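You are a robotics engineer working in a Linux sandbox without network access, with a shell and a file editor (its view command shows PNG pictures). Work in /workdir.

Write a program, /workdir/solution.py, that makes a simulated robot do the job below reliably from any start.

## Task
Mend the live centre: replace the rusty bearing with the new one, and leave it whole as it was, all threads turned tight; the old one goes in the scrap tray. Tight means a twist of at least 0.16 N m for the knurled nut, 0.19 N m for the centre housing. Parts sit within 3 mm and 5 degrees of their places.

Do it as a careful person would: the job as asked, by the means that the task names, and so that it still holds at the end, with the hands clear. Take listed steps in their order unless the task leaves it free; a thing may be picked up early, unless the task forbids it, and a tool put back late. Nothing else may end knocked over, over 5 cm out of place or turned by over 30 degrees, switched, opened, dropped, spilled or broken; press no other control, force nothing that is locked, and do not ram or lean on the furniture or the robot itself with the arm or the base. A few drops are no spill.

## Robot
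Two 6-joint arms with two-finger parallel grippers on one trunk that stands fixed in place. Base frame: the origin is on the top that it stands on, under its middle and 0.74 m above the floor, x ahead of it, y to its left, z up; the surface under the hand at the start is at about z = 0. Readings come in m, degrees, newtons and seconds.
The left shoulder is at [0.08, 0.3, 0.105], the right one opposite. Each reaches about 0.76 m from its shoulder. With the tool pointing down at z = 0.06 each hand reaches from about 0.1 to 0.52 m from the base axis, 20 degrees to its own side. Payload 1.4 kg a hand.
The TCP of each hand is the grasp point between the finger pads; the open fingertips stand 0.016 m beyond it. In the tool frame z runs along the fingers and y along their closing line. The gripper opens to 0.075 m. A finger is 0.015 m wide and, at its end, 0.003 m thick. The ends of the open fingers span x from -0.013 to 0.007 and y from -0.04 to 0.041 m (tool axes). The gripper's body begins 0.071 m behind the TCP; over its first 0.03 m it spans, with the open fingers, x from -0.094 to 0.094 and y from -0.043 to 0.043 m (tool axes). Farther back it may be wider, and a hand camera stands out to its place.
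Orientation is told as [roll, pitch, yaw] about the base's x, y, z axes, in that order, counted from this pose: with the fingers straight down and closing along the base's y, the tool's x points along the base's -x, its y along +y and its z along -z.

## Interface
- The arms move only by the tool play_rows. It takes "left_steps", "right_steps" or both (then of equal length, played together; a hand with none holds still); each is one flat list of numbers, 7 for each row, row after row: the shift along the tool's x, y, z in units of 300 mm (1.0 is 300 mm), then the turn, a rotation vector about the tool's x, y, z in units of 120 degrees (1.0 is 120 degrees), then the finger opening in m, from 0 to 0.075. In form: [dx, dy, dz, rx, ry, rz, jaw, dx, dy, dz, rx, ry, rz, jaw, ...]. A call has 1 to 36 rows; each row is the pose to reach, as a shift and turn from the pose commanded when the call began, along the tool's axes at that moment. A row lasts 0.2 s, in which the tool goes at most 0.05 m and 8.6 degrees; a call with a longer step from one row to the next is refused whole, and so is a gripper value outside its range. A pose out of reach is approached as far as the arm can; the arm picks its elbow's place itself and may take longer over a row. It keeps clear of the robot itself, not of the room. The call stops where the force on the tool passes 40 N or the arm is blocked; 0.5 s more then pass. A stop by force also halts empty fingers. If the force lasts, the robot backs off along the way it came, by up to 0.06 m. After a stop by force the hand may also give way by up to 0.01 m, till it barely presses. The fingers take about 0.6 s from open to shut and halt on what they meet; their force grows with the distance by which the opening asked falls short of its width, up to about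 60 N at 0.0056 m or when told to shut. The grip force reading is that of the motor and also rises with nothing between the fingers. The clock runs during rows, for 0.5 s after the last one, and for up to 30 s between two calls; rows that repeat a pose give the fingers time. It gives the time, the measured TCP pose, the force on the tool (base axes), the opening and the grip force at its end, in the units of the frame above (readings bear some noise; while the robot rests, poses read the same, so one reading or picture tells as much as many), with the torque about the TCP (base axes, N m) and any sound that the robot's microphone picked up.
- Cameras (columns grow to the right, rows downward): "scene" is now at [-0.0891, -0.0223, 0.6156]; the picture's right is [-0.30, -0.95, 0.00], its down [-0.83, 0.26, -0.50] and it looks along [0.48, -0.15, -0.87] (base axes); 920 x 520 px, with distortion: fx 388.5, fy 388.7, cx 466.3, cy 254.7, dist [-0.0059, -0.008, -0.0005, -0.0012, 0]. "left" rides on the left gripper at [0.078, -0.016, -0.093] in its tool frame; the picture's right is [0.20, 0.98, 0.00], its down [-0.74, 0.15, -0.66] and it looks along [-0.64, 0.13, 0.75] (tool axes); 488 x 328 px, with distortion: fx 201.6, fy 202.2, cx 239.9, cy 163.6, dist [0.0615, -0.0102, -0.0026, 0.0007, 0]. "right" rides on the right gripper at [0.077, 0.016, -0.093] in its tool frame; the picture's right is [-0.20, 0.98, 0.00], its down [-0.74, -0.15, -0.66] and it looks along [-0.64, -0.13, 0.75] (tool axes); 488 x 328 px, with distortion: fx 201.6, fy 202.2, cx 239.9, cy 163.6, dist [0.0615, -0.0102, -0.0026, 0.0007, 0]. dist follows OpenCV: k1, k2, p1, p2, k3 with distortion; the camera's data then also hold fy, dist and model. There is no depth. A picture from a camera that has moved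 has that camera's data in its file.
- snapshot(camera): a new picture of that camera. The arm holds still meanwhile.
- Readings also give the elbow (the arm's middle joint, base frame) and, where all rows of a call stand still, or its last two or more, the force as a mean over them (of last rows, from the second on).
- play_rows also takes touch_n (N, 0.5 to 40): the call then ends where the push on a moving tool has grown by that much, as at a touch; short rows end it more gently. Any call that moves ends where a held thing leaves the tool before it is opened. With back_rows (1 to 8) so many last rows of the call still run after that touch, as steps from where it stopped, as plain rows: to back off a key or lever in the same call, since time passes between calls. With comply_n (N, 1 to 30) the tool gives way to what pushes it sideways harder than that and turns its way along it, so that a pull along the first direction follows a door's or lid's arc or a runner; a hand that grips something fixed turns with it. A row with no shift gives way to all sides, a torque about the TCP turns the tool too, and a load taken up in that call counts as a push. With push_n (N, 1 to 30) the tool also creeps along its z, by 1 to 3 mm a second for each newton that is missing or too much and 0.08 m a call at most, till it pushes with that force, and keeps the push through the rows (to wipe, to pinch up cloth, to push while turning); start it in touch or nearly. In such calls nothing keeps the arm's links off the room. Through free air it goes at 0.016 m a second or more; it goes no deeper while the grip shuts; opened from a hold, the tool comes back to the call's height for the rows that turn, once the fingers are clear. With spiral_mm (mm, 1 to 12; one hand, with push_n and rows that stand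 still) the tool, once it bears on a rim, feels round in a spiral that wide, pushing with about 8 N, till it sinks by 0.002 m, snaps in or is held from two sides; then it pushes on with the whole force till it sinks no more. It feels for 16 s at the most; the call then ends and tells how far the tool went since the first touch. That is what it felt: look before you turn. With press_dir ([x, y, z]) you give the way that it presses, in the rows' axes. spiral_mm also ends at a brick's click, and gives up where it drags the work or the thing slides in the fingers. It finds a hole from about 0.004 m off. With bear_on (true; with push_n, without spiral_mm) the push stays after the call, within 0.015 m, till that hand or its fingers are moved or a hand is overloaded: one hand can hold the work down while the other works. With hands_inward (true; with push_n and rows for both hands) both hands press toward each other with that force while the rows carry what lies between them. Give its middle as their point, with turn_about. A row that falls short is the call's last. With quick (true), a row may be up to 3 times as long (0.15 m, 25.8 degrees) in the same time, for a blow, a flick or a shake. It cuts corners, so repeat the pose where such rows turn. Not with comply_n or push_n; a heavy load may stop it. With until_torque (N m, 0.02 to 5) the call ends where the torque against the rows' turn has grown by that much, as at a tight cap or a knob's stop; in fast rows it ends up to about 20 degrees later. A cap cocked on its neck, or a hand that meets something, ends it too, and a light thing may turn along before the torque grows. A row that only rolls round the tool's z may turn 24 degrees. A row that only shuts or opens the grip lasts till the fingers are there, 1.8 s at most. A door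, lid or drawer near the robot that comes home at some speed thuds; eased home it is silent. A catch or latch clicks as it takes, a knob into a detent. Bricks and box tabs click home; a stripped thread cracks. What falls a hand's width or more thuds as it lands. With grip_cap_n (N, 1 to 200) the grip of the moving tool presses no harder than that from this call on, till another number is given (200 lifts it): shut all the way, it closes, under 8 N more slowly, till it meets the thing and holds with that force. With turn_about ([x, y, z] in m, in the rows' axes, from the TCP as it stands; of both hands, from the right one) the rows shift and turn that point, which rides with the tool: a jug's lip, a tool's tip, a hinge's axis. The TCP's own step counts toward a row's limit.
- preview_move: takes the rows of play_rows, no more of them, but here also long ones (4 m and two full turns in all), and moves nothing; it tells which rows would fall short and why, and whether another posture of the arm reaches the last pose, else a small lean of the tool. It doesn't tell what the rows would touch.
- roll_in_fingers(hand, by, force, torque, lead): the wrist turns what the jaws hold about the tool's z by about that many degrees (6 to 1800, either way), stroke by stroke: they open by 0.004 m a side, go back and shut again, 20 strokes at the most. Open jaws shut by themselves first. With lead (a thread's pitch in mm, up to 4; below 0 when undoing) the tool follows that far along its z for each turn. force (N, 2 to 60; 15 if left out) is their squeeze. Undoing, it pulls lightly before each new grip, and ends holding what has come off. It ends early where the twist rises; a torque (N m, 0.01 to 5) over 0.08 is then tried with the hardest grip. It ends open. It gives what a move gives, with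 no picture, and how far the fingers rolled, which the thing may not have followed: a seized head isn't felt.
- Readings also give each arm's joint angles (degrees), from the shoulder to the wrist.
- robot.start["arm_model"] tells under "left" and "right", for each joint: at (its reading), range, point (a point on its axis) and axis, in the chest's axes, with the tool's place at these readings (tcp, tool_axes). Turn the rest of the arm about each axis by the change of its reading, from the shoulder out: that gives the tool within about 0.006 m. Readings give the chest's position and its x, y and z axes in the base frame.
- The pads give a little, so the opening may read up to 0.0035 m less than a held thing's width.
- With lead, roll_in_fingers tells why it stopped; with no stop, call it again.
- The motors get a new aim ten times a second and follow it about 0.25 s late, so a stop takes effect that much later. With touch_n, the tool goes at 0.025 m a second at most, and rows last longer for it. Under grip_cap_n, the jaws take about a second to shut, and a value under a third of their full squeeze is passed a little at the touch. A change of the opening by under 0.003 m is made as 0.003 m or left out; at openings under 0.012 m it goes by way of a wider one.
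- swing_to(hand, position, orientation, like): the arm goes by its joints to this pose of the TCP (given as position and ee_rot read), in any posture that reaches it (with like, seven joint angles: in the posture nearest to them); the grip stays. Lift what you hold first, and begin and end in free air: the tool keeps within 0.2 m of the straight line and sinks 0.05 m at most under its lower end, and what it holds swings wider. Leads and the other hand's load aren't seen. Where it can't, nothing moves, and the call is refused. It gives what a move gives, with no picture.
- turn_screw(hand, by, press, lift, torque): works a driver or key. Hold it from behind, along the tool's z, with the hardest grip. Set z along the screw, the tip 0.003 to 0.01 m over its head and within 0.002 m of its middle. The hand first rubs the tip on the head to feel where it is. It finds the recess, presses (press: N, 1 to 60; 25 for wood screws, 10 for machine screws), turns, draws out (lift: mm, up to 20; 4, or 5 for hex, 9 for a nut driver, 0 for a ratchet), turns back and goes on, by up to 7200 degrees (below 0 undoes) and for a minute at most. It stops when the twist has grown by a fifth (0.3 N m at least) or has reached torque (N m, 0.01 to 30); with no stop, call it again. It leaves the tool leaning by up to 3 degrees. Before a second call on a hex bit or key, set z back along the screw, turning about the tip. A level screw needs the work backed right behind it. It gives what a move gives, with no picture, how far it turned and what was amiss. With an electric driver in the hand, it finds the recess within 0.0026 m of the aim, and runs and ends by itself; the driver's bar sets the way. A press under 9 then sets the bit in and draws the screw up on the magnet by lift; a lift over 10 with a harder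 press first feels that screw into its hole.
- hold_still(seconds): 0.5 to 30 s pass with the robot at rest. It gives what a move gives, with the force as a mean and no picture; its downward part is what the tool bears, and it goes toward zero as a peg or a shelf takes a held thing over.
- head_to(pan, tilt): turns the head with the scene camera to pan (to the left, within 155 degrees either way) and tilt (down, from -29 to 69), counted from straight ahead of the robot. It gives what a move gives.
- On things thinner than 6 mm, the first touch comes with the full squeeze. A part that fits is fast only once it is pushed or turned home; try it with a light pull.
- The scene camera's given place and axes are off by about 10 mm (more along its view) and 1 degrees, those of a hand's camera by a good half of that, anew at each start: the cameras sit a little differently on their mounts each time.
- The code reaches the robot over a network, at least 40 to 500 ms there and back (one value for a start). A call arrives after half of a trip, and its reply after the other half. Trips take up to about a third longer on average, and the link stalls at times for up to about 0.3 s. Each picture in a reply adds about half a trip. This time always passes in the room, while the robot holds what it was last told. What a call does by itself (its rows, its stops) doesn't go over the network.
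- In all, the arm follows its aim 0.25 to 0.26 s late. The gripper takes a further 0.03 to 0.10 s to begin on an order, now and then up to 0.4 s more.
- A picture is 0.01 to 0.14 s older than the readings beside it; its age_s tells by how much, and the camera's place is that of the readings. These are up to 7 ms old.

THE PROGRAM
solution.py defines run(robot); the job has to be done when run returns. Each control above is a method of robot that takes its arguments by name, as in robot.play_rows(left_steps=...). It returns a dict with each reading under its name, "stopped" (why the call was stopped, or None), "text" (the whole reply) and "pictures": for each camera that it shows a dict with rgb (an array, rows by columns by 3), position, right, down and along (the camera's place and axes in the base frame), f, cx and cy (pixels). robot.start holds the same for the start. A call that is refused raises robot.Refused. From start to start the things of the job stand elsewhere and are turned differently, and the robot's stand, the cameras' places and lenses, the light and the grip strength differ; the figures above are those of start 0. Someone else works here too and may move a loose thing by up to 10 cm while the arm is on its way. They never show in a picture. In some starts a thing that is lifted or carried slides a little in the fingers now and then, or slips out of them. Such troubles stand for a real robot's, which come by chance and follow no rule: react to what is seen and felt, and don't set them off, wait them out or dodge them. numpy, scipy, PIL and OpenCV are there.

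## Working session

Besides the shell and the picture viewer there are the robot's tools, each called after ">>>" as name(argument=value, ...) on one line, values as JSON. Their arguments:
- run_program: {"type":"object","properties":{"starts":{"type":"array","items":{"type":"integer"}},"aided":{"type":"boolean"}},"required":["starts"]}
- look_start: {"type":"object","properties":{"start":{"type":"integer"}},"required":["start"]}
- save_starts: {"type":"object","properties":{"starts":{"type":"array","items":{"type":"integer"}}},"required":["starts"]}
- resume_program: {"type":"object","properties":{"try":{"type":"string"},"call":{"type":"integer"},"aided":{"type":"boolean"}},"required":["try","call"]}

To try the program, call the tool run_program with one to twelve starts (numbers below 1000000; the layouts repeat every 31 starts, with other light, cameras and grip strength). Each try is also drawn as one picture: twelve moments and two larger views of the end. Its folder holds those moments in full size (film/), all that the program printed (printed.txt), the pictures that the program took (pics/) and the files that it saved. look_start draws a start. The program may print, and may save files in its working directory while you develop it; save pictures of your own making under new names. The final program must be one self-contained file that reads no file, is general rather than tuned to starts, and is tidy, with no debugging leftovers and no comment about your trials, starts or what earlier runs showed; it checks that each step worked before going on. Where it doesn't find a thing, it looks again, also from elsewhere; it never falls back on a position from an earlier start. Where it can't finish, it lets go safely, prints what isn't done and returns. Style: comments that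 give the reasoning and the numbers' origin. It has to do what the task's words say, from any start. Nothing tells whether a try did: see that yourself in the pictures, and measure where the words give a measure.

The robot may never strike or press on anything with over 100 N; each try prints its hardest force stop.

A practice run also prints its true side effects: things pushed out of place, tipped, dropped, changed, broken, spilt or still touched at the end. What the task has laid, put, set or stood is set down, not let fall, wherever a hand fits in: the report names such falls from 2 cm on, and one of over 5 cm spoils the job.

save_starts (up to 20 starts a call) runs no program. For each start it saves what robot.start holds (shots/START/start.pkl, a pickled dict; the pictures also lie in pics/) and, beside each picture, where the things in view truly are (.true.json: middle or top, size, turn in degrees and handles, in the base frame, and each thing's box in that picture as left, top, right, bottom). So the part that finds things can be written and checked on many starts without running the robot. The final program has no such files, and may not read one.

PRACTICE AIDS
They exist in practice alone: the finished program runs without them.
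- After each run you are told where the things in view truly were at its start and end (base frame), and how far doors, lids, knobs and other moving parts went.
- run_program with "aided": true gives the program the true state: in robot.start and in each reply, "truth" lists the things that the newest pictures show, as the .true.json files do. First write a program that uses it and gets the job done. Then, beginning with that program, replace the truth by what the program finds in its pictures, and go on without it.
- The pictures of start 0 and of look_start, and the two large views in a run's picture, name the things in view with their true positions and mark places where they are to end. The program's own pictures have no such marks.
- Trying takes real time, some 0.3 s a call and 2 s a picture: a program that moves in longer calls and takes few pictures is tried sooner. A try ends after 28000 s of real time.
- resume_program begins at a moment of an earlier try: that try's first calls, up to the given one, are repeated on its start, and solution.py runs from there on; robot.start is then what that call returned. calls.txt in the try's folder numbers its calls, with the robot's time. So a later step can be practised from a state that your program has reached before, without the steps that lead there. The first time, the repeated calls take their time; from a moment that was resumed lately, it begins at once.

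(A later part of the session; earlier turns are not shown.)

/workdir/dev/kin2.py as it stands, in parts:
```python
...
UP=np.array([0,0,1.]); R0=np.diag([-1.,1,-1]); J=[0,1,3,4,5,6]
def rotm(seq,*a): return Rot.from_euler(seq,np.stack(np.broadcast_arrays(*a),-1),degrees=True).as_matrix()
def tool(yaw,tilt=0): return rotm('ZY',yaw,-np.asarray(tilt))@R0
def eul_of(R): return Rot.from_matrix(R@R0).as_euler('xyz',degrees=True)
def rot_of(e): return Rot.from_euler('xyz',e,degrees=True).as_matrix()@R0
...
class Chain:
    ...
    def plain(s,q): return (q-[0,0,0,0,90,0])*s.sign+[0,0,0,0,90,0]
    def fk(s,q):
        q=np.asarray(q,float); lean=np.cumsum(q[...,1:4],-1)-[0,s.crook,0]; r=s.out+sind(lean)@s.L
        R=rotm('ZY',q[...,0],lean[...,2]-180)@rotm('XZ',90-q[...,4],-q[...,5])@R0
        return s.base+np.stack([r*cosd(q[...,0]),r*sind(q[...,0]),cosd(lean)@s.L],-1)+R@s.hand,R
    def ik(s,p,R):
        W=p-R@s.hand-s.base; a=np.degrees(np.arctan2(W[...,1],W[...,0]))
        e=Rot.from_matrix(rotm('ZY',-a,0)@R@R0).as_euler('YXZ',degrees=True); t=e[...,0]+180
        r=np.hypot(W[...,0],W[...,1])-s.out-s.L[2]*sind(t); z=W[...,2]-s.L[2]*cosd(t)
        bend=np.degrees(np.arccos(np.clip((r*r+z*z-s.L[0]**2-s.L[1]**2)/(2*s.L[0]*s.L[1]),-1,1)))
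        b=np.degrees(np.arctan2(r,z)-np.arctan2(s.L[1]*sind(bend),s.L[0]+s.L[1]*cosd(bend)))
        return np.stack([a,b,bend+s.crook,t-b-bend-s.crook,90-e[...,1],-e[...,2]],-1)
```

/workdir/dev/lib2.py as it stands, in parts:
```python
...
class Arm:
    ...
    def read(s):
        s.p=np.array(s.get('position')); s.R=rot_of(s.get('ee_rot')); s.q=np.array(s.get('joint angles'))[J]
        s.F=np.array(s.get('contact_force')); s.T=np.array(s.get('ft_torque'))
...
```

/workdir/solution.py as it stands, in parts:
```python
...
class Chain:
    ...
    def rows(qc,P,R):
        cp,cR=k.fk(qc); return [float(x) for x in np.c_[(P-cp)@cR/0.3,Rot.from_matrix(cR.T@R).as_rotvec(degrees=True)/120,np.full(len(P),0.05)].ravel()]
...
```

>>> run_program(starts=[1,22], aided=true)

```text
start 1: the program ran to its end; ended at 18 s after 82 calls; force stops 0; side effects: none; picture: runs/012_start1/film.png
truly, at the start (base frame, m): new bearing middle [0.225, 0.278, 0.006], turned 112.0 degrees; centre housing middle [0.19, 0.19, 0.124], turned -90.0 degrees; scrap top [0.2, -0.14, 0.004], turned -88.0 degrees; leaflet middle [0.468, 0.167, 0.133], turned -84.0 degrees; scrap tray middle [0.2, -0.14, 0.013], turned -88.0 degrees
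truly, at the end (base frame, m): new bearing middle [0.225, 0.278, 0.006], turned 112.0 degrees; centre housing middle [0.19, 0.19, 0.124], turned -90.0 degrees; scrap top [0.2, -0.14, 0.004], turned -88.0 degrees; leaflet middle [0.468, 0.167, 0.133], turned -84.0 degrees; scrap tray middle [0.2, -0.14, 0.013], turned -88.0 degrees; white plug gauge middle [0.14, -0.67, 0.036], turned -90.0 degrees; gauge block middle [0.252, -0.76, 0.014], turned -90.0 degrees; green plug gauge middle [0.14, -0.73, 0.036], turned -90.0 degrees; orange plug gauge middle [0.08, -0.7, 0.036], turned -90.0 degrees

start 22: the program ran to its end; ended at 19 s after 40 calls; force stops 0; side effects: none; picture: runs/012_start22/film.png
truly, at the start (base frame, m): new bearing middle [0.137, 0.081, 0.006], turned -164.0 degrees; centre housing middle [0.19, 0.19, 0.124], turned -90.0 degrees; scrap top [0.2, -0.14, 0.004], turned -88.0 degrees; leaflet middle [0.438, 0.245, 0.133], turned -107.0 degrees; scrap tray middle [0.2, -0.14, 0.013], turned -88.0 degrees
truly, at the end (base frame, m): new bearing middle [0.137, 0.081, 0.006], turned -164.0 degrees; centre housing middle [0.19, 0.19, 0.124], turned -90.0 degrees; scrap top [0.2, -0.14, 0.004], turned -88.0 degrees; leaflet middle [0.438, 0.245, 0.133], turned -107.0 degrees; scrap tray middle [0.2, -0.14, 0.013], turned -88.0 degrees; white plug gauge middle [0.14, -0.67, 0.036], turned -90.0 degrees; gauge block middle [0.252, -0.76, 0.014], turned -90.0 degrees; green plug gauge middle [0.14, -0.73, 0.036], turned -90.0 degrees; orange plug gauge middle [0.08, -0.7, 0.036], turned -90.0 degrees; red plug gauge middle [0.14, -0.79, 0.036], turned -90.0 degrees
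```

```bash
cd /workdir; cat runs/012_start1/out.txt; head -12 runs/012_start22/out.txt; grep -i head runs/012_start22/out.txt; ls runs/012_start22/pics; cat runs/012_start22/pics/*scene.json | head -c 900
```

```text
0 0 2:0.165B 2:0.157B 2:0.138B 2:0.107B 2:0.073joint 4
0 30 2:0.157B 2:0.150B 2:0.132B 2:0.093B 2:0.084joint 4
0 60 2:0.115B 2:0.122B 2:0.117B 2:0.108B 2:0.102B
0 90 2:0.128B 2:0.131B 2:0.123B 2:0.113B 2:0.113joint 4
10 0 2:0.186B 2:0.177B 2:0.163B 2:0.129B 2:0.075B
10 30 2:0.170B 2:0.161B 2:0.150B 2:0.107B 2:0.081B
10 60 2:0.125B 2:0.131B 2:0.125B 2:0.113B 2:0.102B
10 90 2:0.131B 2:0.132B 2:0.125B 2:0.114B 2:0.119joint 4
25 0 2:0.201B 2:0.207B 2:0.199B 2:0.177B 2:0.106B
25 30 2:0.173B 2:0.182B 2:0.168B 2:0.143B 2:0.068joint 4
25 60 2:0.129B 2:0.140B 2:0.135B 2:0.116B 2:0.102joint 4
25 90 2:0.132B 2:0.132B 2:0.125B 2:0.116B 2:0.158joint 4
35 0 2:0.199B 2:0.213B 2:0.216B 2:0.205B 2:0.162B
35 30 2:0.203B 2:0.182B 2:0.188B 2:0.164B 2:0.089joint 4
35 60 2:0.144B 2:0.143B 2:0.141B 2:0.122B 2:0.124joint 4
35 90 2:0.133joint 6 2:0.133joint 6 2:0.133joint 6 2:0.140joint 4 2:0.205joint 4
101.3 0 2:0.317B 2:0.327B 3:0.198B
101.3 -60 3:0.184B 3:0.204B 3:0.236B
101.3 -90 2:0.278B 3:0.210B 3:0.247B
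101.3 90 2:0.251B 2:0.256joint 6 2:0.256joint 4
90 0 2:0.314B 3:0.187B 0:0.330every r
90 -60 3:0.212B 3:0.225B 3:0.307B
90 -90 3:0.243B 3:0.248B 3:0.262B
90 90 2:0.269joint 6 2:0.269joint 6 2:0.269joint 6
80 0 0:0.330every r 0:0.330every r 0:0.330every r
80 -60 0:0.330every r 0:0.330every r 0:0.330every r
80 -90 3:0.263B 0:0.330every r 0:0.330every r
80 90 2:0.281joint 6 2:0.281joint 6 2:0.281joint 6
head pan, tilt: [0.0, 68.7]
000_left.json
000_left.png
000_right.json
000_right.png
000_scene.json
000_scene.png
043_scene.json
043_scene.png
{"position": [-0.0801, -0.0048, 0.6216], "right": [-0.0592, -0.9982, 0.0], "down": [-0.8228, 0.0488, -0.5662], "along": [0.5652, -0.0335, -0.8242], "f": 381.1, "cx": 466.3, "cy": 254.7, "fy": 381.4, "dist": [-0.0059, -0.008, -0.0005, -0.0012, 0], "model": "radial", "age_s": 0.037}{"position": [-0.0985, 0.0, 0.6052], "right": [-0.0005, -1.0, 0.0], "down": [-0.9315, 0.0005, -0.3638], "along": [0.3638, -0.0002, -0.9315], "f": 381.1, "cx": 466.3, "cy": 254.7, "fy": 381.4, "dist": [-0.0059, -0.008, -0.0005, -0.0012, 0], "model": "radial", "age_s": 0.041}
```

```bash
cd /workdir; mkdir -p dev/src; grep -n "" runs/007_start2/calls.txt | tail -5 | cut -c1-160; sed -n '185,197p;274,278p' runs/010_start2/calls.txt | cut -c1-130
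cat > dev/arm3.py <<'E'
OUT=open('out.txt','w')
def say(*a): print(*a,file=OUT,flush=True)
np.set_printoptions(precision=2,suppress=True,linewidth=200)
KP=np.array([80,80,80,10,10,10.])
BAND=np.array([[.4,1.0,.9,1.1,.85,.9],[-.4,-1.2,-1.0,-1.1,-.85,-.9]])
def vecof(R): return Rot.from_matrix(R).as_rotvec(degrees=True)
class Arm:
    def __init__(s,robot,side,start):
        s.rb=robot; s.side=side; s.k=Chain(start['arm_model'][side],np.array(start['chest position'])); s.band=BAND.copy(); s.load=0.; s.last=0
    def call(s,name,tag='',**kw):
        r=s.r=getattr(s.rb,name)(**kw); g=lambda k:np.array(r[s.side+'_'+k])
        s.q=(s.k.plain(g('joint angles')[J])+s.k.ik(g('position'),rot_of(g('ee_rot'))))/2; s.p,s.R=s.k.fk(s.q); s.F=g('contact_force'); s.T=g('ft_torque'); s.opening=float(g('opening'))
        if 'commanded pose is now the measured' in r['text']: s.qc=s.q.copy()
        extra=[l for l in r['text'].split('\n') if not l.startswith(('left_','right_','clock','chest','head pan','truth','right joints allow','left joints allow','stops so far'))]
        say(f"[{tag}] t={r['clock']} p={s.p*1000} e={g('ee_rot')} F={s.F} T={s.T} o={g('opening')} g={g('grip_force')} lag={s.qc-s.q-s.sag(s.q,s.load)}",extra or '')
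        return r
    def sag(s,q,load):
        z=s.k.fk(q+np.r_[np.zeros((1,6)),np.eye(6)*0.01])[0][:,2]
        return np.degrees(load*(z[1:]-z[0])/np.radians(0.01)/KP)
    def play(s,Q,jaw,tag='',**kw):
        Q=np.array(Q); jaw=np.broadcast_to(jaw,len(Q))
        for i in range(0,len(Q),36):
            p0,R0_=s.k.fk(s.qc); P,R=s.k.fk(Q[i:i+36]); rows=np.c_[(P-p0)@R0_/0.3,vecof(R0_.T@R)/120,jaw[i:i+36]]
            s.qc=Q[i:i+36][-1].copy(); s.jaw=float(jaw[i:i+36][-1])
            r=s.call('play_rows',tag,**{s.side+'_steps':rows.ravel().tolist()},quick=True,**kw)
            if r['stopped']: break
        return r
    def follow(s,Q,jaw=None,hold=0,learn=False,load=None,tag='move',**kw):
        load=s.load if load is None else load
        wide=lambda q:np.array([[1],[-1]])*0.4*np.abs(s.sag(q,load))*[0,1,1,0,0,0]
        b=s.band+wide(s.q); off=np.clip(s.qc-s.q-s.sag(s.q,s.load),b[1],b[0]); ref=s.q.copy(); way=np.zeros(6); rows=[]
        for q in Q:
            go=np.abs(q-ref)>0.06; way[go]=np.sign(q-ref)[go]; ref[go]=q[go]; b=s.band+wide(q)
            rows.append(q+np.where(way>0,b[0],np.where(way<0,b[1],off))+s.sag(q,load))
        s.load=load; r=s.play(rows+rows[-1:]*hold,s.jaw if jaw is None else jaw,tag,**kw)
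        say('      miss',s.q-Q[-1],(s.p-s.k.fk(Q[-1])[0])*1000)
        if learn and not r['stopped']:
            for j in np.flatnonzero(way): s.band[int(way[j]<0),j]+=0.5*np.clip(Q[-1][j]-s.q[j],-.6,.6)
        return r
    def line(s,p,R,step=0.02,**kw):
        w=vecof(R@s.R.T); n=int(max(1,np.ceil(np.linalg.norm(p-s.p)/step),np.ceil(np.linalg.norm(w)/10))); f=np.arange(1,n+1)/n
        if n>1: f=np.r_[f[:-1],1-.25/n,1]
        return s.follow(s.k.ik(s.p+(p-s.p)*f[:,None],Rot.from_rotvec(w*f[:,None],degrees=True).as_matrix()@s.R),**kw)
    def settle(s,p,R,tol=0.0007,tries=3,**kw):
        for i in range(tries):
            s.line(p,R,hold=2,learn=True,tag='settle',**kw)
            if np.linalg.norm(s.p-p)<tol: break
    def grip(s,jaw,**kw): return s.play([s.qc],jaw,'grip',**kw)
    def snap(s,cam=None): return s.rb.snapshot(camera=cam or s.side)
def tz(a,*names):
    say('   T:','; '.join(f"{t['name']} {t['centre']} yaw{t['yaw']} tilt{t['tilt']} z{t['foot_top_z']}" for t in a.r.get('truth') or [] if any(n in t['name'] for n in names)))
E
cat > dev/e9.py <<'E'
import os
def run(robot):
    D=pickle.load(open('/workdir/runs/007_start2/log.pkl','rb'))
    a=Arm(robot,'right',D['start']); a.qc=D['log'][-1]['qc']; a.jaw=0.0; a.load=7.5; a.call('hold_still',seconds=.5)
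    for l in D['log'][-14:]:
        if l['tag']!='snap': say(l['tag'],l['r']['right_position'],l['r']['right_ee_rot'])
        else: say([(t['centre'],t['tilt'],t['foot_top_z']) for t in l['truth'] if 'hous' in t['name']])
    H=np.array([0.1905,-0.1125,0]); az=55.6; u=rotm('ZY',az,0)[:,0]; w=np.cross(UP,u); R=tool(az,35)
    a.settle(H+UP*0.262,R); a.snap(); a.snap('scene'); tz(a,'hous')
    for off in(0*u,0.004*u,-0.004*u,0.004*w,0*u):
        say('OFFSET',off*1000); a.settle(H+off+UP*0.262,R,tries=2); tz(a,'hous')
        for z in(0.24,0.215,0.19,0.175,0.165,0.16):
            a.line(H+off+UP*z,R,step=0.008,hold=2); tz(a,'hous')
            if a.p[2]>z+0.006: break
        a.snap('scene')
        if off is not None and not off.any() and a.r['clock']>130: break
        a.line(H+UP*0.262,R,step=0.012)
    a.line(a.p,a.R,load=0,hold=2); tz(a,'hous'); a.grip(0.045); tz(a,'hous')
    z=0.165; A=80
    def arc(y0,y1,z0,z1,n,**kw):
        t=np.r_[np.arange(1,n)/n,1-.3/n,1]
        return a.follow(a.k.ik(H+UP*(z0+(z1-z0)*t[:,None]),tool(az+y0+(y1-y0)*t,8)),**kw)
    a.line(H+UP*z,tool(az,8)); arc(0,A,z,z,4); a.snap(); tz(a,'hous')
    for i in range(10):
        a.grip(0.0,grip_cap_n=15); arc(A,-A,z,z-0.001,9,tag='turn',hold=2); tz(a,'hous'); lag=(a.qc-a.q)[5]; a.grip(0.04,grip_cap_n=200); arc(-A,A,z,z,7,tag='back'); z-=0.0006
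        if lag>1.8: break
    for step in range(3):
        a.grip(0.0)
        for k in range(6): arc(A-1.0*k,A-1.0*(k+1),z,z,1,hold=2,tag='tight'); tz(a,'hous')
        break
    a.grip(0.05); a.line(H+UP*0.25-u*0.03,tool(az,30)); a.snap('scene')
E
cat dev/kin2.py dev/arm3.py dev/e9.py > solution.py
```

```text
60:60 80.7 s play_rows
61:61 81.8 s hold_still
62:62 81.9 s snapshot
63:63 83.1 s head_to
64:64 83.2 s snapshot
185 257.7 s play_rows
186 258.9 s play_rows
187 258.9 s snapshot
188 259.8 s play_rows
189 260.8 s play_rows
190 261.8 s play_rows
191 263.9 s play_rows
192 265.6 s play_rows
193 265.6 s snapshot
194 268.1 s play_rows
195 269.9 s play_rows
196 271.7 s play_rows
197 272.7 s play_rows
```

```bash
cd /workdir; grep -E " (228\.[0-9]|325\.[0-9]|220\.[0-9]|245\.[0-9]) s" runs/010_start2/calls.txt; sed -i 's/if off is not None and not off.any() and a.r\[.clock.\]>130: break/if not off.any() and a.r["clock"]>115: break/' dev/e9.py; cat dev/kin2.py dev/arm3.py dev/e9.py > solution.py
```

```text
154 220.3 s play_rows
162 228.4 s play_rows
163 228.4 s snapshot
176 245.7 s play_rows
177 245.8 s snapshot
238 325.5 s play_rows
239 325.6 s snapshot
```

>>> resume_program(try="007_start2", call=64, aided=true)

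```text
start 2: the program crashed; ended at 167 s after 59 calls; force stops 12, the hardest at 45 N; side effects: none; picture: runs/013_start2/film.png
truly, at the start (base frame, m): new bearing middle [0.187, 0.076, 0.006], turned 82.0 degrees; centre housing middle [0.19, -0.11, 0.124], turned -90.0 degrees; scrap top [0.2, -0.44, 0.004], turned -88.0 degrees; scrap tray middle [0.2, -0.44, 0.013], turned -88.0 degrees; leaflet middle [0.391, -0.203, 0.133], turned -94.0 degrees
truly, at the end (base frame, m): new bearing middle [0.187, 0.076, 0.006], turned 82.0 degrees; centre housing middle [0.19, -0.11, 0.128], turned -71.0 degrees; scrap top [0.2, -0.44, 0.004], turned -88.0 degrees; leaflet middle [0.391, -0.203, 0.133], turned -94.0 degrees; scrap tray middle [0.2, -0.44, 0.013], turned -88.0 degrees
Traceback (most recent call last):
  File "solution.py", line 103, in run
    a.grip(0.0,grip_cap_n=15); arc(A,-A,z,z-0.001,9,tag='turn',hold=2); tz(a,'hous'); lag=(a.qc-a.q)[5]; a.grip(0.04,grip_cap_n=200); arc(-A,A,z,z,7,tag='back'); z-=0.0006
                                                                                                                                      ~~~^^^^^^^^^^^^^^^^^^^^^^^
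  File "solution.py", line 100, in arc
    return a.follow(a.k.ik(H+UP*(z0+(z1-z0)*t[:,None]),tool(az+y0+(y1-y0)*t,8)),**kw)
           ~~~~~~~~^^^^^^^^^^^^^^^^^^^^^^^^^^^^^^^^^^^^^^^^^^^^^^^^^^^^^^^^^^^^^^^^^^
  File "solution.py", line 62, in follow
    s.load=load; r=s.play(rows+rows[-1:]*hold,s.jaw if jaw is None else jaw,tag,**kw)
                   ~~~~~~^^^^^^^^^^^^^^^^^^^^^^^^^^^^^^^^^^^^^^^^^^^^^^^^^^^^^^^^^^^^
  File "solution.py", line 52, in play
    r=s.call('play_rows',tag,**{s.side+'_steps':rows.ravel().tolist()},quick=True,**kw)
  File "solution.py", line 38, in call
    r=s.r=getattr(s.rb,name)(**kw); g=lambda k:np.array(r[s.side+'_'+k])
          ~~~~~~~~~~~~~~~~~~^^^^^^
Refused: row 1 steps farther than a row can; nothing moved
```

```bash
cd /workdir; cut -c1-330 runs/013_start2/out.txt | sed 's/centre housing//' | head -150 | grep -v "^      miss" | awk '{$1=$1};1' | head -110
```

```text
[] t=84.3 p=[ 185.43 -119.29 264.81] e=[ 0.2 -32.3 55.3] F=[ 0. -1.5 -8.9] T=[ 0.04 -0.03 0.05] o=0.0227 g=58.9 lag=[ 0.18 0.54 -0.6 1.52 0.79 0.56]
settle [0.191, -0.1115, 0.1663] [-0.2, -34.4, 55.9]
settle [0.1914, -0.1128, 0.1677] [-0.1, -35.1, 55.5]
[([0.19, -0.11, 0.129], 0, [0.051, 0.207])]
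grip [0.1917, -0.1133, 0.1672] [-0.3, -35.1, 55.5]
hold [0.1917, -0.1133, 0.1672] [-0.3, -35.1, 55.5]
[([0.189, -0.109, 0.129], 1, [0.05, 0.207])]
move [0.188, -0.1174, 0.1768] [-0.1, -32.1, 55.7]
[([0.186, -0.114, 0.137], 2, [0.058, 0.217])]
move [0.1863, -0.1186, 0.2211] [0.0, -32.1, 55.8]
[([0.184, -0.114, 0.182], 2, [0.103, 0.261])]
move [0.1856, -0.1188, 0.2638] [0.2, -32.4, 55.3]
hold [0.1853, -0.1193, 0.2642] [0.2, -32.3, 55.3]
[([0.182, -0.114, 0.225], 2, [0.146, 0.305])]
[([0.182, -0.114, 0.226], 3, [0.146, 0.305])]
[settle] t=85.5 p=[ 187.38 -111.89 265.2 ] e=[ 0.5 -35.7 55.6] F=[ 1.7 0.2 -3.1] T=[-0.09 0.1 -0.02] o=0.0227 g=59.2 lag=[-0.3 -1.16 1.85 -1.06 -0.57 -1.29]
[settle] t=86.7 p=[ 192.45 -110.48 258.74] e=[ -0.2 -34.2 55.7] F=[-0.9 0. -4.7] T=[-0.04 0.08 0. ] o=0.0227 g=59.1 lag=[-0.44 0.59 1.66 -1.15 0.64 -1.03]
[settle] t=87.9 p=[ 190.53 -113.96 262.37] e=[ 0. -35.3 55.7] F=[ 0. 1.8 -3.6] T=[-0.01 -0.03 -0.06] o=0.0227 g=58.8 lag=[-0.05 -0.95 1.39 1.27 -0.4 -0.65]
T: [0.188, -0.107, 0.224] yaw99.0 tilt5 z[0.143, 0.304]
OFFSET [0. 0. 0.]
[settle] t=89.3 p=[ 192.09 -110.51 264.96] e=[ 0. -35.2 55.8] F=[ 0.1 -1.1 -8.7] T=[-0.02 0.03 0. ] o=0.0227 g=58.8 lag=[ 0.52 0.57 -0.69 1.06 0.94 1.14]
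[settle] t=90.5 p=[ 190.36 -112.9 262.81] e=[ 0. -35.3 55.7] F=[ 2. 1.5 -2.4] T=[-0.08 0.04 0.04] o=0.0227 g=58.6 lag=[ 0.55 -0.92 1.64 -0.93 0.98 1.2 ]
T: [0.188, -0.106, 0.224] yaw99.0 tilt5 z[0.143, 0.305]
[move] t=92.3 p=[ 189.01 -113.95 244.36] e=[ 0. -35.9 55.7] F=[ 0.8 -0.2 -1.1] T=[-0.18 0.13 0.04] o=0.0227 g=58.6 lag=[ 0.39 -0.34 2.08 -1.15 0.88 1.1 ]
T: [0.187, -0.108, 0.206] yaw99.0 tilt4 z[0.125, 0.286]
[move] t=94.3 p=[ 191.36 -114.25 215.55] e=[ -0.2 -35. 55.1] F=[ 0.7 1.7 -3. ] T=[-0.1 0.11 0.04] o=0.0227 g=59.0 lag=[-0.21 -0.91 1.77 -1.24 0.5 0.9 ]
T: [0.188, -0.109, 0.176] yaw98.0 tilt3 z[0.097, 0.256]
[move] t=96.2 p=[ 188.89 -112.67 189.66] e=[ -0.2 -34.7 56.1] F=[ 1. 0.8 -4.5] T=[-0.06 0.05 -0.05] o=0.0227 g=59.1 lag=[ 0.04 -1.09 1.77 -1.4 -0.8 -1.02]
T: [0.187, -0.109, 0.15] yaw98.0 tilt3 z[0.071, 0.23]
[move] t=97.8 p=[ 189.91 -114.46 174.76] e=[ 0. -34.7 55.7] F=[-0.1 2.1 -3.7] T=[-0.09 0.05 -0.04] o=0.0227 g=58.9 lag=[-0.18 -0.9 1.72 -1.53 -0.38 -0.71]
T: [0.188, -0.11, 0.135] yaw98.0 tilt3 z[0.056, 0.215]
[move] t=99.4 p=[ 191.79 -112.97 168.54] e=[ -0.4 -35.5 55.2] F=[ 1.6 -0.2 -1.7] T=[-0.13 0.21 0.08] o=0.0228 g=59.1 lag=[ 0.43 -0.78 2.22 -1.12 0.2 0.79]
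T: [0.19, -0.11, 0.129] yaw96.0 tilt0 z[0.051, 0.207]
[move] t=101.0 p=[ 192.42 -113.63 168.03] e=[ -0.2 -36.5 55.1] F=[-0.6 -1.7 2. ] T=[-0.08 0.3 -0.03] o=0.0227 g=59.4 lag=[-0.03 0.2 2.57 -1.07 -0.85 -1.15]
T: [0.19, -0.11, 0.129] yaw96.0 tilt0 z[0.051, 0.207]
[move] t=103.5 p=[ 191.65 -109.17 264.48] e=[ -0.1 -36. 56.3] F=[-0.4 -1.3 -9.7] T=[ 0.03 -0.01 -0.05] o=0.0226 g=58.8 lag=[ 0.39 0.88 -1.18 2.07 -0.26 -0.58]
OFFSET [2.26 3.3 0. ]
[settle] t=104.7 p=[ 194.37 -107.98 264.13] e=[ 0. -35.5 55.3] F=[ -0.7 -1.2 -10.1] T=[0.04 0. 0.05] o=0.0226 g=59.2 lag=[-0.29 0.73 -0.96 1.41 0.84 1. ]
[settle] t=105.9 p=[ 192.62 -107.34 263.84] e=[ 0.1 -35.5 56. ] F=[ 1.2 1.1 -2.5] T=[ 0.06 0. -0.02] o=0.0226 g=59.4 lag=[ 0.33 -1.07 1.94 1.55 -0.35 -0.91]
T: [0.19, -0.102, 0.224] yaw96.0 tilt0 z[0.146, 0.302]
[move] t=107.7 p=[ 193.21 -111.02 240.04] e=[ -0.1 -35. 55.2] F=[ 0.7 2.3 -3.6] T=[-0.05 0.03 0.06] o=0.0226 g=59.4 lag=[-0.13 -0.84 1.71 -1.15 0.65 0.9 ]
T: [0.189, -0.106, 0.2] yaw95.0 tilt1 z[0.122, 0.278]
[move] t=109.7 p=[ 191.78 -109.36 214.04] e=[ -0.1 -35. 55.7] F=[ 1.3 0.6 -3.1] T=[-0.03 0.02 -0.03] o=0.0226 g=59.0 lag=[ 0.11 -0.85 1.5 -0.9 -0.73 -1.17]
T: [0.19, -0.106, 0.174] yaw95.0 tilt1 z[0.096, 0.252]
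[move] t=111.7 p=[ 193.02 -109.37 189.39] e=[ -0.3 -35.1 55.8] F=[ 0.1 3.2 -3.2] T=[-0.08 0.02 -0.02] o=0.0226 g=58.4 lag=[-0.49 -0.88 1.56 -0.74 -0.79 -0.92]
T: [0.19, -0.106, 0.149] yaw96.0 tilt1 z[0.071, 0.228]
[move] t=113.2 p=[ 193.25 -110.2 173.82] e=[ -0.4 -34.8 55.7] F=[ 1.2 2. -4.2] T=[-0.03 0.05 -0.04] o=0.0226 g=59.0 lag=[-0.41 -1.07 1.67 -1.06 -0.91 -0.86]
T: [0.19, -0.107, 0.134] yaw95.0 tilt1 z[0.055, 0.212]
[move] t=114.8 p=[ 192.46 -112.51 168.45] e=[ -0.6 -35.2 55.6] F=[ 0.7 -0.7 -0.6] T=[-0.05 0.33 0.02] o=0.0227 g=58.7 lag=[-0.36 -0.43 2.3 -1.87 -1.1 -0.85]
T: [0.19, -0.11, 0.129] yaw94.0 tilt0 z[0.051, 0.207]
[move] t=116.4 p=[ 192.68 -112.48 167.93] e=[ -0.3 -35.4 55.4] F=[-3.4 -3.4 5.8] T=[-0.09 0.21 -0.01] o=0.0227 g=58.6 lag=[-0.13 1.37 3.28 -2.57 -0.81 -0.81]
T: [0.19, -0.11, 0.129] yaw94.0 tilt0 z[0.051, 0.207]
[move] t=118.3 p=[ 193.53 -112.79 170.91] e=[ -0.7 -27. 55.7] F=[1.4 0.8 0.3] T=[-0.07 0.15 0. ] o=0.0224 g=58.9 lag=[ 0. 1.13 1.69 3. -0.05 0.02] ['stopped in row 6 (right hand): the force on the tool passed its limit at 40 N (the readings are from after the stop); the commanded pose is now the measured one']
OFFSET [-2.26 -3.3 -0. ]
[settle] t=119.7 p=[ 193.68 -112.82 172.44] e=[ -0.5 -25.7 55.4] F=[ 2.2 3.4 -2.3] T=[-0.13 0.19 -0.01] o=0.0224 g=59.4 lag=[ 0. 1.13 1.66 2.77 -0.04 0.01] ['stopped in row 4 (right hand): the force on the tool passed its limit at 43 N (the readings are from after the stop); the commanded pose is now the measured one']
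[settle] t=121.2 p=[ 192.68 -112.93 175.38] e=[ -0.5 -25.4 55.5] F=[ 0.3 2.1 -6. ] T=[-0.16 -0.03 0.02] o=0.0224 g=58.5 lag=[-0. 1.12 1.66 2.73 -0.04 0.01] ['stopped in row 4 (right hand): the force on the tool passed its limit at 45 N (the readings are from after the stop); the commanded pose is now the measured one']
T: [0.19, -0.11, 0.129] yaw91.0 tilt0 z[0.051, 0.207]
[move] t=123.6 p=[ 193.39 -113.68 176.44] e=[ -0.1 -25.4 55.1] F=[-0.1 3.1 -4.3] T=[-0.16 -0.05 -0.01] o=0.0221 g=58.9 lag=[0. 1.12 1.65 2.72 0. 0. ] ['stopped in row 9 (right hand): the force on the tool passed its limit at 44 N (the readings are from after the stop); the commanded pose is now the measured one']
T: [0.19, -0.11, 0.129] yaw90.0 tilt0 z[0.051, 0.207]
[move] t=125.8 p=[ 192.55 -113.33 178.74] e=[ 0.9 -27.5 54.4] F=[ 9.4 8.2 -32.4] T=[-0.01 0.06 0.02] o=0.0222 g=59.1 lag=[ 1.52 -6.31 -4.63 -1.2 0.39 0.96]
T: [0.19, -0.11, 0.129] yaw90.0 tilt0 z[0.051, 0.207]
[move] t=127.4 p=[ 191.64 -114.73 176.78] e=[ 0.3 -33.7 54.9] F=[ 4.6 4.2 -9.8] T=[-0.07 0.21 -0.07] o=0.0222 g=59.3 lag=[ 1.18 -2. -0.34 0.6 1.21 -0.94]
T: [0.19, -0.11, 0.129] yaw90.0 tilt0 z[0.051, 0.207]
[move] t=128.6 p=[ 191. -115.05 176.25] e=[ 0.2 -36.5 54.9] F=[ 4. 0.9 -0.7] T=[-0.07 0.31 -0.02] o=0.0222 g=59.2 lag=[ 1.01 -0.21 1.22 0.51 1.04 -1.04]
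T: [0.19, -0.11, 0.129] yaw90.0 tilt0 z[0.051, 0.207]
[move] t=130.2 p=[ 190.86 -114.92 175.71] e=[ 0.1 -37.3 55. ] F=[-2.9 -5.5 7.4] T=[-0.07 0.28 -0.04] o=0.0222 g=59.2 lag=[ 0.88 1.92 2.93 -0.45 0.92 -1.11]
T: [0.19, -0.11, 0.129] yaw90.0 tilt0 z[0.051, 0.207]
[move] t=132.2 p=[ 192.64 -114.79 178.59] e=[ -0.1 -27. 55.1] F=[1.9 1.9 2.1] T=[-0.08 0.3 0.04] o=0.022 g=58.6 lag=[0. 1.12 1.68 2.99 0.01 0. ] ['stopped in row 7 (right hand): the force on the tool passed its limit at 44 N (the readings are from after the stop); the commanded pose is now the measured one']
OFFSET [-3.3 2.26 0. ]
[settle] t=133.6 p=[ 191.75 -114.31 181.36] e=[ -0.5 -26.2 54.7] F=[ 0.2 3.6 -4.3] T=[-0.21 0.05 0.03] o=0.0219 g=59.0 lag=[ 0. 1.12 1.66 2.86 -0.07 0.01] ['stopped in row 4 (right hand): the force on the tool passed its limit at 40 N (the readings are from after the stop); the commanded pose is now the measured one']
[settle] t=135.1 p=[ 192.23 -114.77 182.5 ] e=[ -0.3 -25.5 54.3] F=[ 0.6 2.4 -3.3] T=[-0.19 0.09 -0.05] o=0.0218 g=59.0 lag=[-0. 1.12 1.65 2.74 -0.04 0.01] ['stopped in row 5 (right hand): the force on the tool passed its limit at 42 N (the readings are from after the stop); the commanded pose is now the measured one']
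T: [0.19, -0.11, 0.129] yaw89.0 tilt0 z[0.051, 0.207]
[move] t=137.4 p=[ 192.42 -114.83 182.17] e=[ -0.5 -25.4 54.1] F=[-1.3 0. 2.6] T=[ 0. -0.01 -0.05] o=0.0218 g=58.5 lag=[ 0. 1.12 1.64 2.72 -0.07 0.01] ['stopped in row 9 (right hand): the force on the tool passed its limit at 42 N (the readings are from after the stop); the commanded pose is now the measured one']
T: [0.19, -0.11, 0.129] yaw89.0 tilt0 z[0.051, 0.207]
[move] t=139.6 p=[ 191.29 -113.99 184.35] e=[ 0.1 -27. 54.1] F=[ 11.3 4.5 -28.2] T=[ 0.13 0.6 -0.01] o=0.0219 g=59.3 lag=[ 1.97 -6.12 -3.2 -3.52 -0.23 -1.04]
T: [0.19, -0.11, 0.129] yaw89.0 tilt0 z[0.051, 0.207]
[move] t=140.8 p=[ 190.51 -115.13 182.74] e=[ -0.2 -33.6 54.3] F=[ 5.9 1.7 -6.6] T=[0. 0.65 0. ] o=0.0219 g=59.1 lag=[ 1.68 -1.44 0.85 -1.3 0.67 -1.04]
T: [0.19, -0.11, 0.129] yaw89.0 tilt0 z[0.051, 0.207]
[move] t=142.4 p=[ 189.51 -115.15 182.03] e=[ -0.1 -36.6 54.4] F=[ 4.3 -2.8 0.6] T=[-0.01 0.67 -0.04] o=0.0218 g=59.1 lag=[ 1.48 0.6 2.14 -1.1 -0.67 -1.07]
T: [0.19, -0.11, 0.129] yaw88.0 tilt0 z[0.051, 0.207]
[move] t=144.3 p=[ 191.99 -116.2 186.18] e=[ -0.2 -26.4 54.3] F=[0.9 2.4 2.1] T=[-0.1 0.21 0.04] o=0.0217 g=59.1 lag=[ 0. 1.11 1.66 2.9 -0.03 0.01] ['stopped in row 7 (right hand): the force on the tool passed its limit at 45 N (the readings are from after the stop); the commanded pose is now the measured one']
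OFFSET [0. 0. 0.]
[settle] t=145.7 p=[ 191.8 -116.28 188. ] e=[ -0.3 -25.2 54.5] F=[1.1 2. 2. ] T=[-0.17 0.15 0. ] o=0.0215 g=58.9 lag=[ 0. 1.11 1.63 2.68 -0.03 0.01] ['stopped in row 4 (right hand): the force on the tool passed its limit at 45 N (the readings are from after the stop); the commanded pose is now the measured one']
[settle] t=147.1 p=[ 191.56 -116.28 189.65] e=[ -0.3 -25.2 54.7] F=[ 0.6 2.5 -4.3] T=[-0.2 0.09 -0.09] o=0.0215 g=59.1 lag=[-0. 1.11 1.63 2.68 -0.03 0.01] ['stopped in row 5 (right hand): the force on the tool passed its limit at 45 N (the readings are from after the stop); the commanded pose is now the measured one']
T: [0.19, -0.11, 0.129] yaw90.0 tilt0 z[0.051, 0.207]
[move] t=149.4 p=[ 191.68 -116.33 189.45] e=[ -0.2 -25.1 54.7] F=[-0.6 0.4 1.4] T=[-0.01 -0.02 -0.08] o=0.0215 g=59.2 lag=[-0. 1.11 1.63 2.68 -0.02 0.01] ['stopped in row 9 (right hand): the force on the tool passed its limit at 41 N (the readings are from after the stop); the commanded pose is now the measured one']
T: [0.19, -0.11, 0.129] yaw90.0 tilt0 z[0.051, 0.207]
[move] t=151.3 p=[ 190.39 -116.22 190.29] e=[ 0.5 -29.7 54.6] F=[ 7.1 5.9 -16.7] T=[-0.11 0.34 -0.05] o=0.0215 g=59.1 lag=[ 1.24 -3.47 -1.01 -2.06 -0.06 -1.15]
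T: [0.19, -0.11, 0.129] yaw90.0 tilt0 z[0.051, 0.207]
[move] t=152.5 p=[ 189.82 -116.9 188.89] e=[ 0.2 -34.5 54.8] F=[ 1.9 1.3 -2.9] T=[-0.12 0.41 -0.08] o=0.0215 g=59.3 lag=[ 1. -0.68 1.63 -1.86 0.95 -1.18]
T: [0.19, -0.11, 0.129] yaw90.0 tilt0 z[0.051, 0.207]
[move] t=154.1 p=[ 189.37 -116.95 188.23] e=[ 0.2 -37.4 54.8] F=[-1.3 -2.7 4.9] T=[-0.08 0.41 -0.05] o=0.0215 g=58.8 lag=[ 0.92 1.26 3. -1.68 0.94 -1.26]
T: [0.19, -0.11, 0.129] yaw89.0 tilt0 z[0.051, 0.207]
[move] t=155.4 p=[ 189.5 -118.07 187.86] e=[ -0.1 -37.2 55. ] F=[-0.2 -0.5 4.4] T=[0.03 0.29 0.02] o=0.0215 g=59.1 lag=[ 0.44 0.4 1.07 -1.19 0.7 -0.79]
T: [0.19, -0.11, 0.129] yaw89.0 tilt0 z[0.051, 0.207]
[grip] t=156.8 p=[ 189.64 -118.44 187.76] e=[ -0.1 -37.2 54.9] F=[ 0.3 -0.2 -0.1] T=[ 0.01 -0.01 -0.02] o=0.0454 g=0.0 lag=[ 0.52 0.4 1.07 -1.25 0.69 -0.8 ]
T: [0.19, -0.11, 0.129] yaw89.0 tilt0 z[0.051, 0.207]
[move] t=158.2 p=[ 190.59 -115.17 164.75] e=[-0.7 -8.4 55.9] F=[-0.7 -2.3 -2.9] T=[ 0.02 -0.04 -0.05] o=0.0454 g=0.1 lag=[ 0.3 1.17 -1.27 1.68 0.21 -0.62]
[move] t=159.8 p=[ 189.03 -114.35 164.24] e=[ 0.5 -8.1 134. ] F=[0.8 2.2 1.3] T=[ 0.01 -0.05 -0.05] o=0.0454 g=0.0 lag=[ 0.53 -0.53 0.89 1.26 -0.3 -2.43]
T: [0.19, -0.11, 0.129] yaw89.0 tilt0 z[0.051, 0.207]
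[grip] t=162.3 p=[ 191.01 -112.3 163.93] e=[ -0.1 -8.1 136.4] F=[3.1 1.3 1.7] T=[ 0.02 0.02 -0.06] o=0.0235 g=10.8 lag=[ 0.52 -0.54 0.82 1.56 -0.39 -0.12]
[turn] t=165.3 p=[ 195.92 -114.38 162.98] e=[ 0. -9.2 -24.6] F=[2.9 1.1 1. ] T=[0.02 0.03 0.07] o=0.0235 g=11.1 lag=[ 0.14 -0.66 1.01 1.91 -0.24 1.4 ]
T: [0.19, -0.11, 0.128] yaw-70.0 tilt0 z[0.05, 0.206]
[grip] t=166.7 p=[ 193.15 -117.14 162.28] e=[ -0.9 -8.8 -24.6] F=[1.2 3.1 1.5] T=[ 0.02 -0.06 0.02] o=0.0395 g=0.1 lag=[ 0.15 -0.68 0.85 1.1 -0.12 1.25]
```

```bash
cd /workdir; tail -3 runs/013_start2/calls.txt; python3 - <<'E'
s=open('dev/arm3.py').read()
s=s.replace("""        Q=np.array(Q); jaw=np.broadcast_to(jaw,len(Q))
""","""        Q=np.array(Q); jaw=np.broadcast_to(jaw,len(Q)); A=np.r_[[s.qc],Q]; P,R=s.k.fk(A)
        n=np.maximum(1,np.ceil(np.maximum(np.linalg.norm(np.diff(P,axis=0),axis=1)/.12,np.linalg.norm(vecof(R[1:]@R[:-1].transpose(0,2,1)),axis=1)/25))).astype(int)
        Q=np.vstack([np.linspace(a,b,k+1)[1:] for a,b,k in zip(A,Q,n)]); jaw=np.repeat(jaw,n)
""")
s+='''
def attach(robot,side,start):
    a=Arm(robot,side,start); a.qc=np.zeros(6); r=a.call('hold_still',seconds=.5); a.jaw=0.0 if r[side+'_grip_force']>5 else a.opening
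    a.qc=a.q.copy(); p,R=a.k.fk(a.qc); l=np.zeros(7); l[J]=a.k.plain(a.qc)
    a.call('swing_to',hand=side,position=p.tolist(),orientation=eul_of(R).tolist(),like=l.tolist()); return a
'''
open('dev/arm3.py','w').write(s)
E
cat > dev/e10.py <<'E'
def run(robot):
    S=pickle.load(open('/workdir/shots/2/start.pkl','rb')); t0=robot.start['clock']; a=attach(robot,'right',S)
    az=55.6; u=rotm('ZY',az,0)[:,0]; w=np.cross(UP,u)
    def arc(y0,y1,z0,z1,n,**kw):
        t=np.r_[np.arange(1,n)/n,1-.3/n,1] if n>1 else np.ones(1)
        return a.follow(a.k.ik(H+UP*(z0+(z1-z0)*t[:,None]),tool(az+y0+(y1-y0)*t,tilt)),**kw)
    def tighten(name,A,z,n):
        a.grip(0.0,grip_cap_n=200)
        for k in range(n): arc(A-0.7*k,A-0.7*(k+1),z,z,1,hold=2,tag='tight'); tz(a,name)
    if t0<200:
        H=np.array([0.1915,-0.1125,0]); tilt=8; z=0.165; A=85; arc(-A,A,z,z,8,jaw=0.04)
        for i in range(8):
            a.grip(0.0,grip_cap_n=25); arc(A,-A,z,z-0.001,8,tag='turn',hold=2); tz(a,'hous'); lag=(a.qc-a.q)[5]; a.grip(0.04,grip_cap_n=200); arc(-A,A,z,z,8,tag='back',hold=2); z-=0.0006
            if lag>1.9: break
        tighten('hous',A,z,14); a.grip(0.05); a.line(H+UP*0.25-u*0.03,tool(az,30)); a.snap('scene')
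    elif t0<300:
        H=np.array([0.1935,-0.1108,0]); tilt=0; A=100; R=tool(az,0)
        for off in(0.003*w,-0.003*u,0.002*u,-0.002*w,0.001*w,0*u):
            say('OFFSET',off*1000); a.settle(H+off+UP*0.149,R); tz(a,'nut'); a.line(H+off+UP*0.136,R,step=0.004,hold=2); tz(a,'nut')
            if off.any(): a.line(H+off+UP*0.149,tool(az+4,0),step=0.005)
        z=0.137; arc(0,-A,z,z,8,tag='turn',hold=2); tz(a,'nut')
        for i in range(13):
            a.grip(0.045,grip_cap_n=200); arc(-A,A,z,z,9,tag='back'); z-=0.0008
            a.grip(0.0,grip_cap_n=20); arc(A,-A,z,z-0.001,9,tag='turn',hold=2); tz(a,'nut'); lag=(a.qc-a.q)[5]
            if lag>1.9: break
        a.grip(0.045,grip_cap_n=200); arc(-A,A,z,z,9,tag='back',hold=2); tighten('nut',A,z,16); a.grip(0.05); a.line(H+UP*0.2-u*0.03,tool(az,25)); a.snap('scene')
    else:
        H=np.array([0.1935,-0.1108,0]); R=tool(az,0)
        for off in(0*u,0.002*w,-0.002*u,0.002*u,-0.003*w,0.003*u,-0.003*u,0.004*w):
            say('OFFSET',off*1000); a.settle(H+off+UP*0.156,R); tz(a,'rusty')
            for z in(0.143,0.128,0.10):
                a.line(H+off+UP*z,R,step=0.005,hold=2); tz(a,'rusty')
                if a.p[2]>z+0.003: break
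            a.line(H+off+UP*0.156,R,step=0.01)
E
cat dev/kin2.py dev/arm3.py dev/e10.py > solution.py
```

```text
120 162.3 s play_rows
121 165.3 s play_rows
122 166.7 s play_rows
```

>>> resume_program(try="013_start2", call=122, aided=true)

```text
start 2: the program ran to its end; ended at 242 s after 45 calls; force stops 12, the hardest at 45 N; side effects: none; picture: runs/014_start2/film.png
truly, at the start (base frame, m): new bearing middle [0.187, 0.076, 0.006], turned 82.0 degrees; centre housing middle [0.19, -0.11, 0.124], turned -90.0 degrees; scrap top [0.2, -0.44, 0.004], turned -88.0 degrees; scrap tray middle [0.2, -0.44, 0.013], turned -88.0 degrees; leaflet middle [0.391, -0.203, 0.133], turned -94.0 degrees
truly, at the end (base frame, m): new bearing middle [0.187, 0.076, 0.006], turned 82.0 degrees; centre housing middle [0.19, -0.11, 0.124], turned 97.0 degrees; scrap top [0.2, -0.44, 0.004], turned -88.0 degrees; leaflet middle [0.391, -0.203, 0.133], turned -94.0 degrees; scrap tray middle [0.2, -0.44, 0.013], turned -88.0 degrees
```

>>> resume_program(try="010_start2", call=163, aided=true)

```text
start 2: the program ran to its end; ended at 380 s after 89 calls; force stops 0; side effects: none; picture: runs/015_start2/film.png
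truly, at the start (base frame, m): new bearing middle [0.187, 0.076, 0.006], turned 82.0 degrees; centre housing middle [0.19, -0.11, 0.124], turned -90.0 degrees; scrap top [0.2, -0.44, 0.004], turned -88.0 degrees; scrap tray middle [0.2, -0.44, 0.013], turned -88.0 degrees; leaflet middle [0.391, -0.203, 0.133], turned -94.0 degrees
truly, at the end (base frame, m): new bearing middle [0.187, 0.076, 0.006], turned 82.0 degrees; brass sleeve middle [0.19, -0.11, 0.07], turned -90.0 degrees; thrust race middle [0.19, -0.11, 0.083], turned -90.0 degrees; black distance ring middle [0.19, -0.11, 0.093], turned -90.0 degrees; red bearing middle [0.19, -0.11, 0.102], turned -90.0 degrees; green seal middle [0.19, -0.11, 0.11], turned -91.0 degrees; knurled nut middle [0.19, -0.11, 0.121], turned 143.0 degrees; centre housing middle [0.113, 0.028, 0.078], turned 121.0 degrees; rusty bearing middle [0.19, -0.11, 0.058], turned -90.0 degrees; scrap top [0.2, -0.44, 0.004], turned -88.0 degrees; leaflet middle [0.391, -0.203, 0.133], turned -94.0 degrees; scrap tray middle [0.2, -0.44, 0.013], turned -88.0 degrees
```

>>> resume_program(try="010_start2", call=239, aided=true)

```text
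start 2: the program ran to its end; ended at 389 s after 43 calls; force stops 3, the hardest at 54 N; side effects: none; picture: runs/016_start2/film.png
truly, at the start (base frame, m): new bearing middle [0.187, 0.076, 0.006], turned 82.0 degrees; centre housing middle [0.19, -0.11, 0.124], turned -90.0 degrees; scrap top [0.2, -0.44, 0.004], turned -88.0 degrees; scrap tray middle [0.2, -0.44, 0.013], turned -88.0 degrees; leaflet middle [0.391, -0.203, 0.133], turned -94.0 degrees
truly, at the end (base frame, m): new bearing middle [0.187, 0.076, 0.006], turned 82.0 degrees; brass sleeve middle [0.19, -0.11, 0.07], turned -90.0 degrees; thrust race middle [0.073, -0.117, 0.006], turned -60.0 degrees; black distance ring middle [0.073, -0.117, 0.016], turned -61.0 degrees; red bearing middle [0.257, -0.321, 0.005], turned -141.0 degrees; green seal middle [0.253, -0.27, 0.004], turned -85.0 degrees; knurled nut middle [0.24, -0.219, 0.006], turned 50.0 degrees; centre housing middle [0.113, 0.028, 0.078], turned 121.0 degrees; rusty bearing middle [0.19, -0.11, 0.058], turned -90.0 degrees; leaflet middle [0.417, -0.208, 0.133], turned -91.0 degrees; scrap tray middle [0.2, -0.44, 0.013], turned -88.0 degrees
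```

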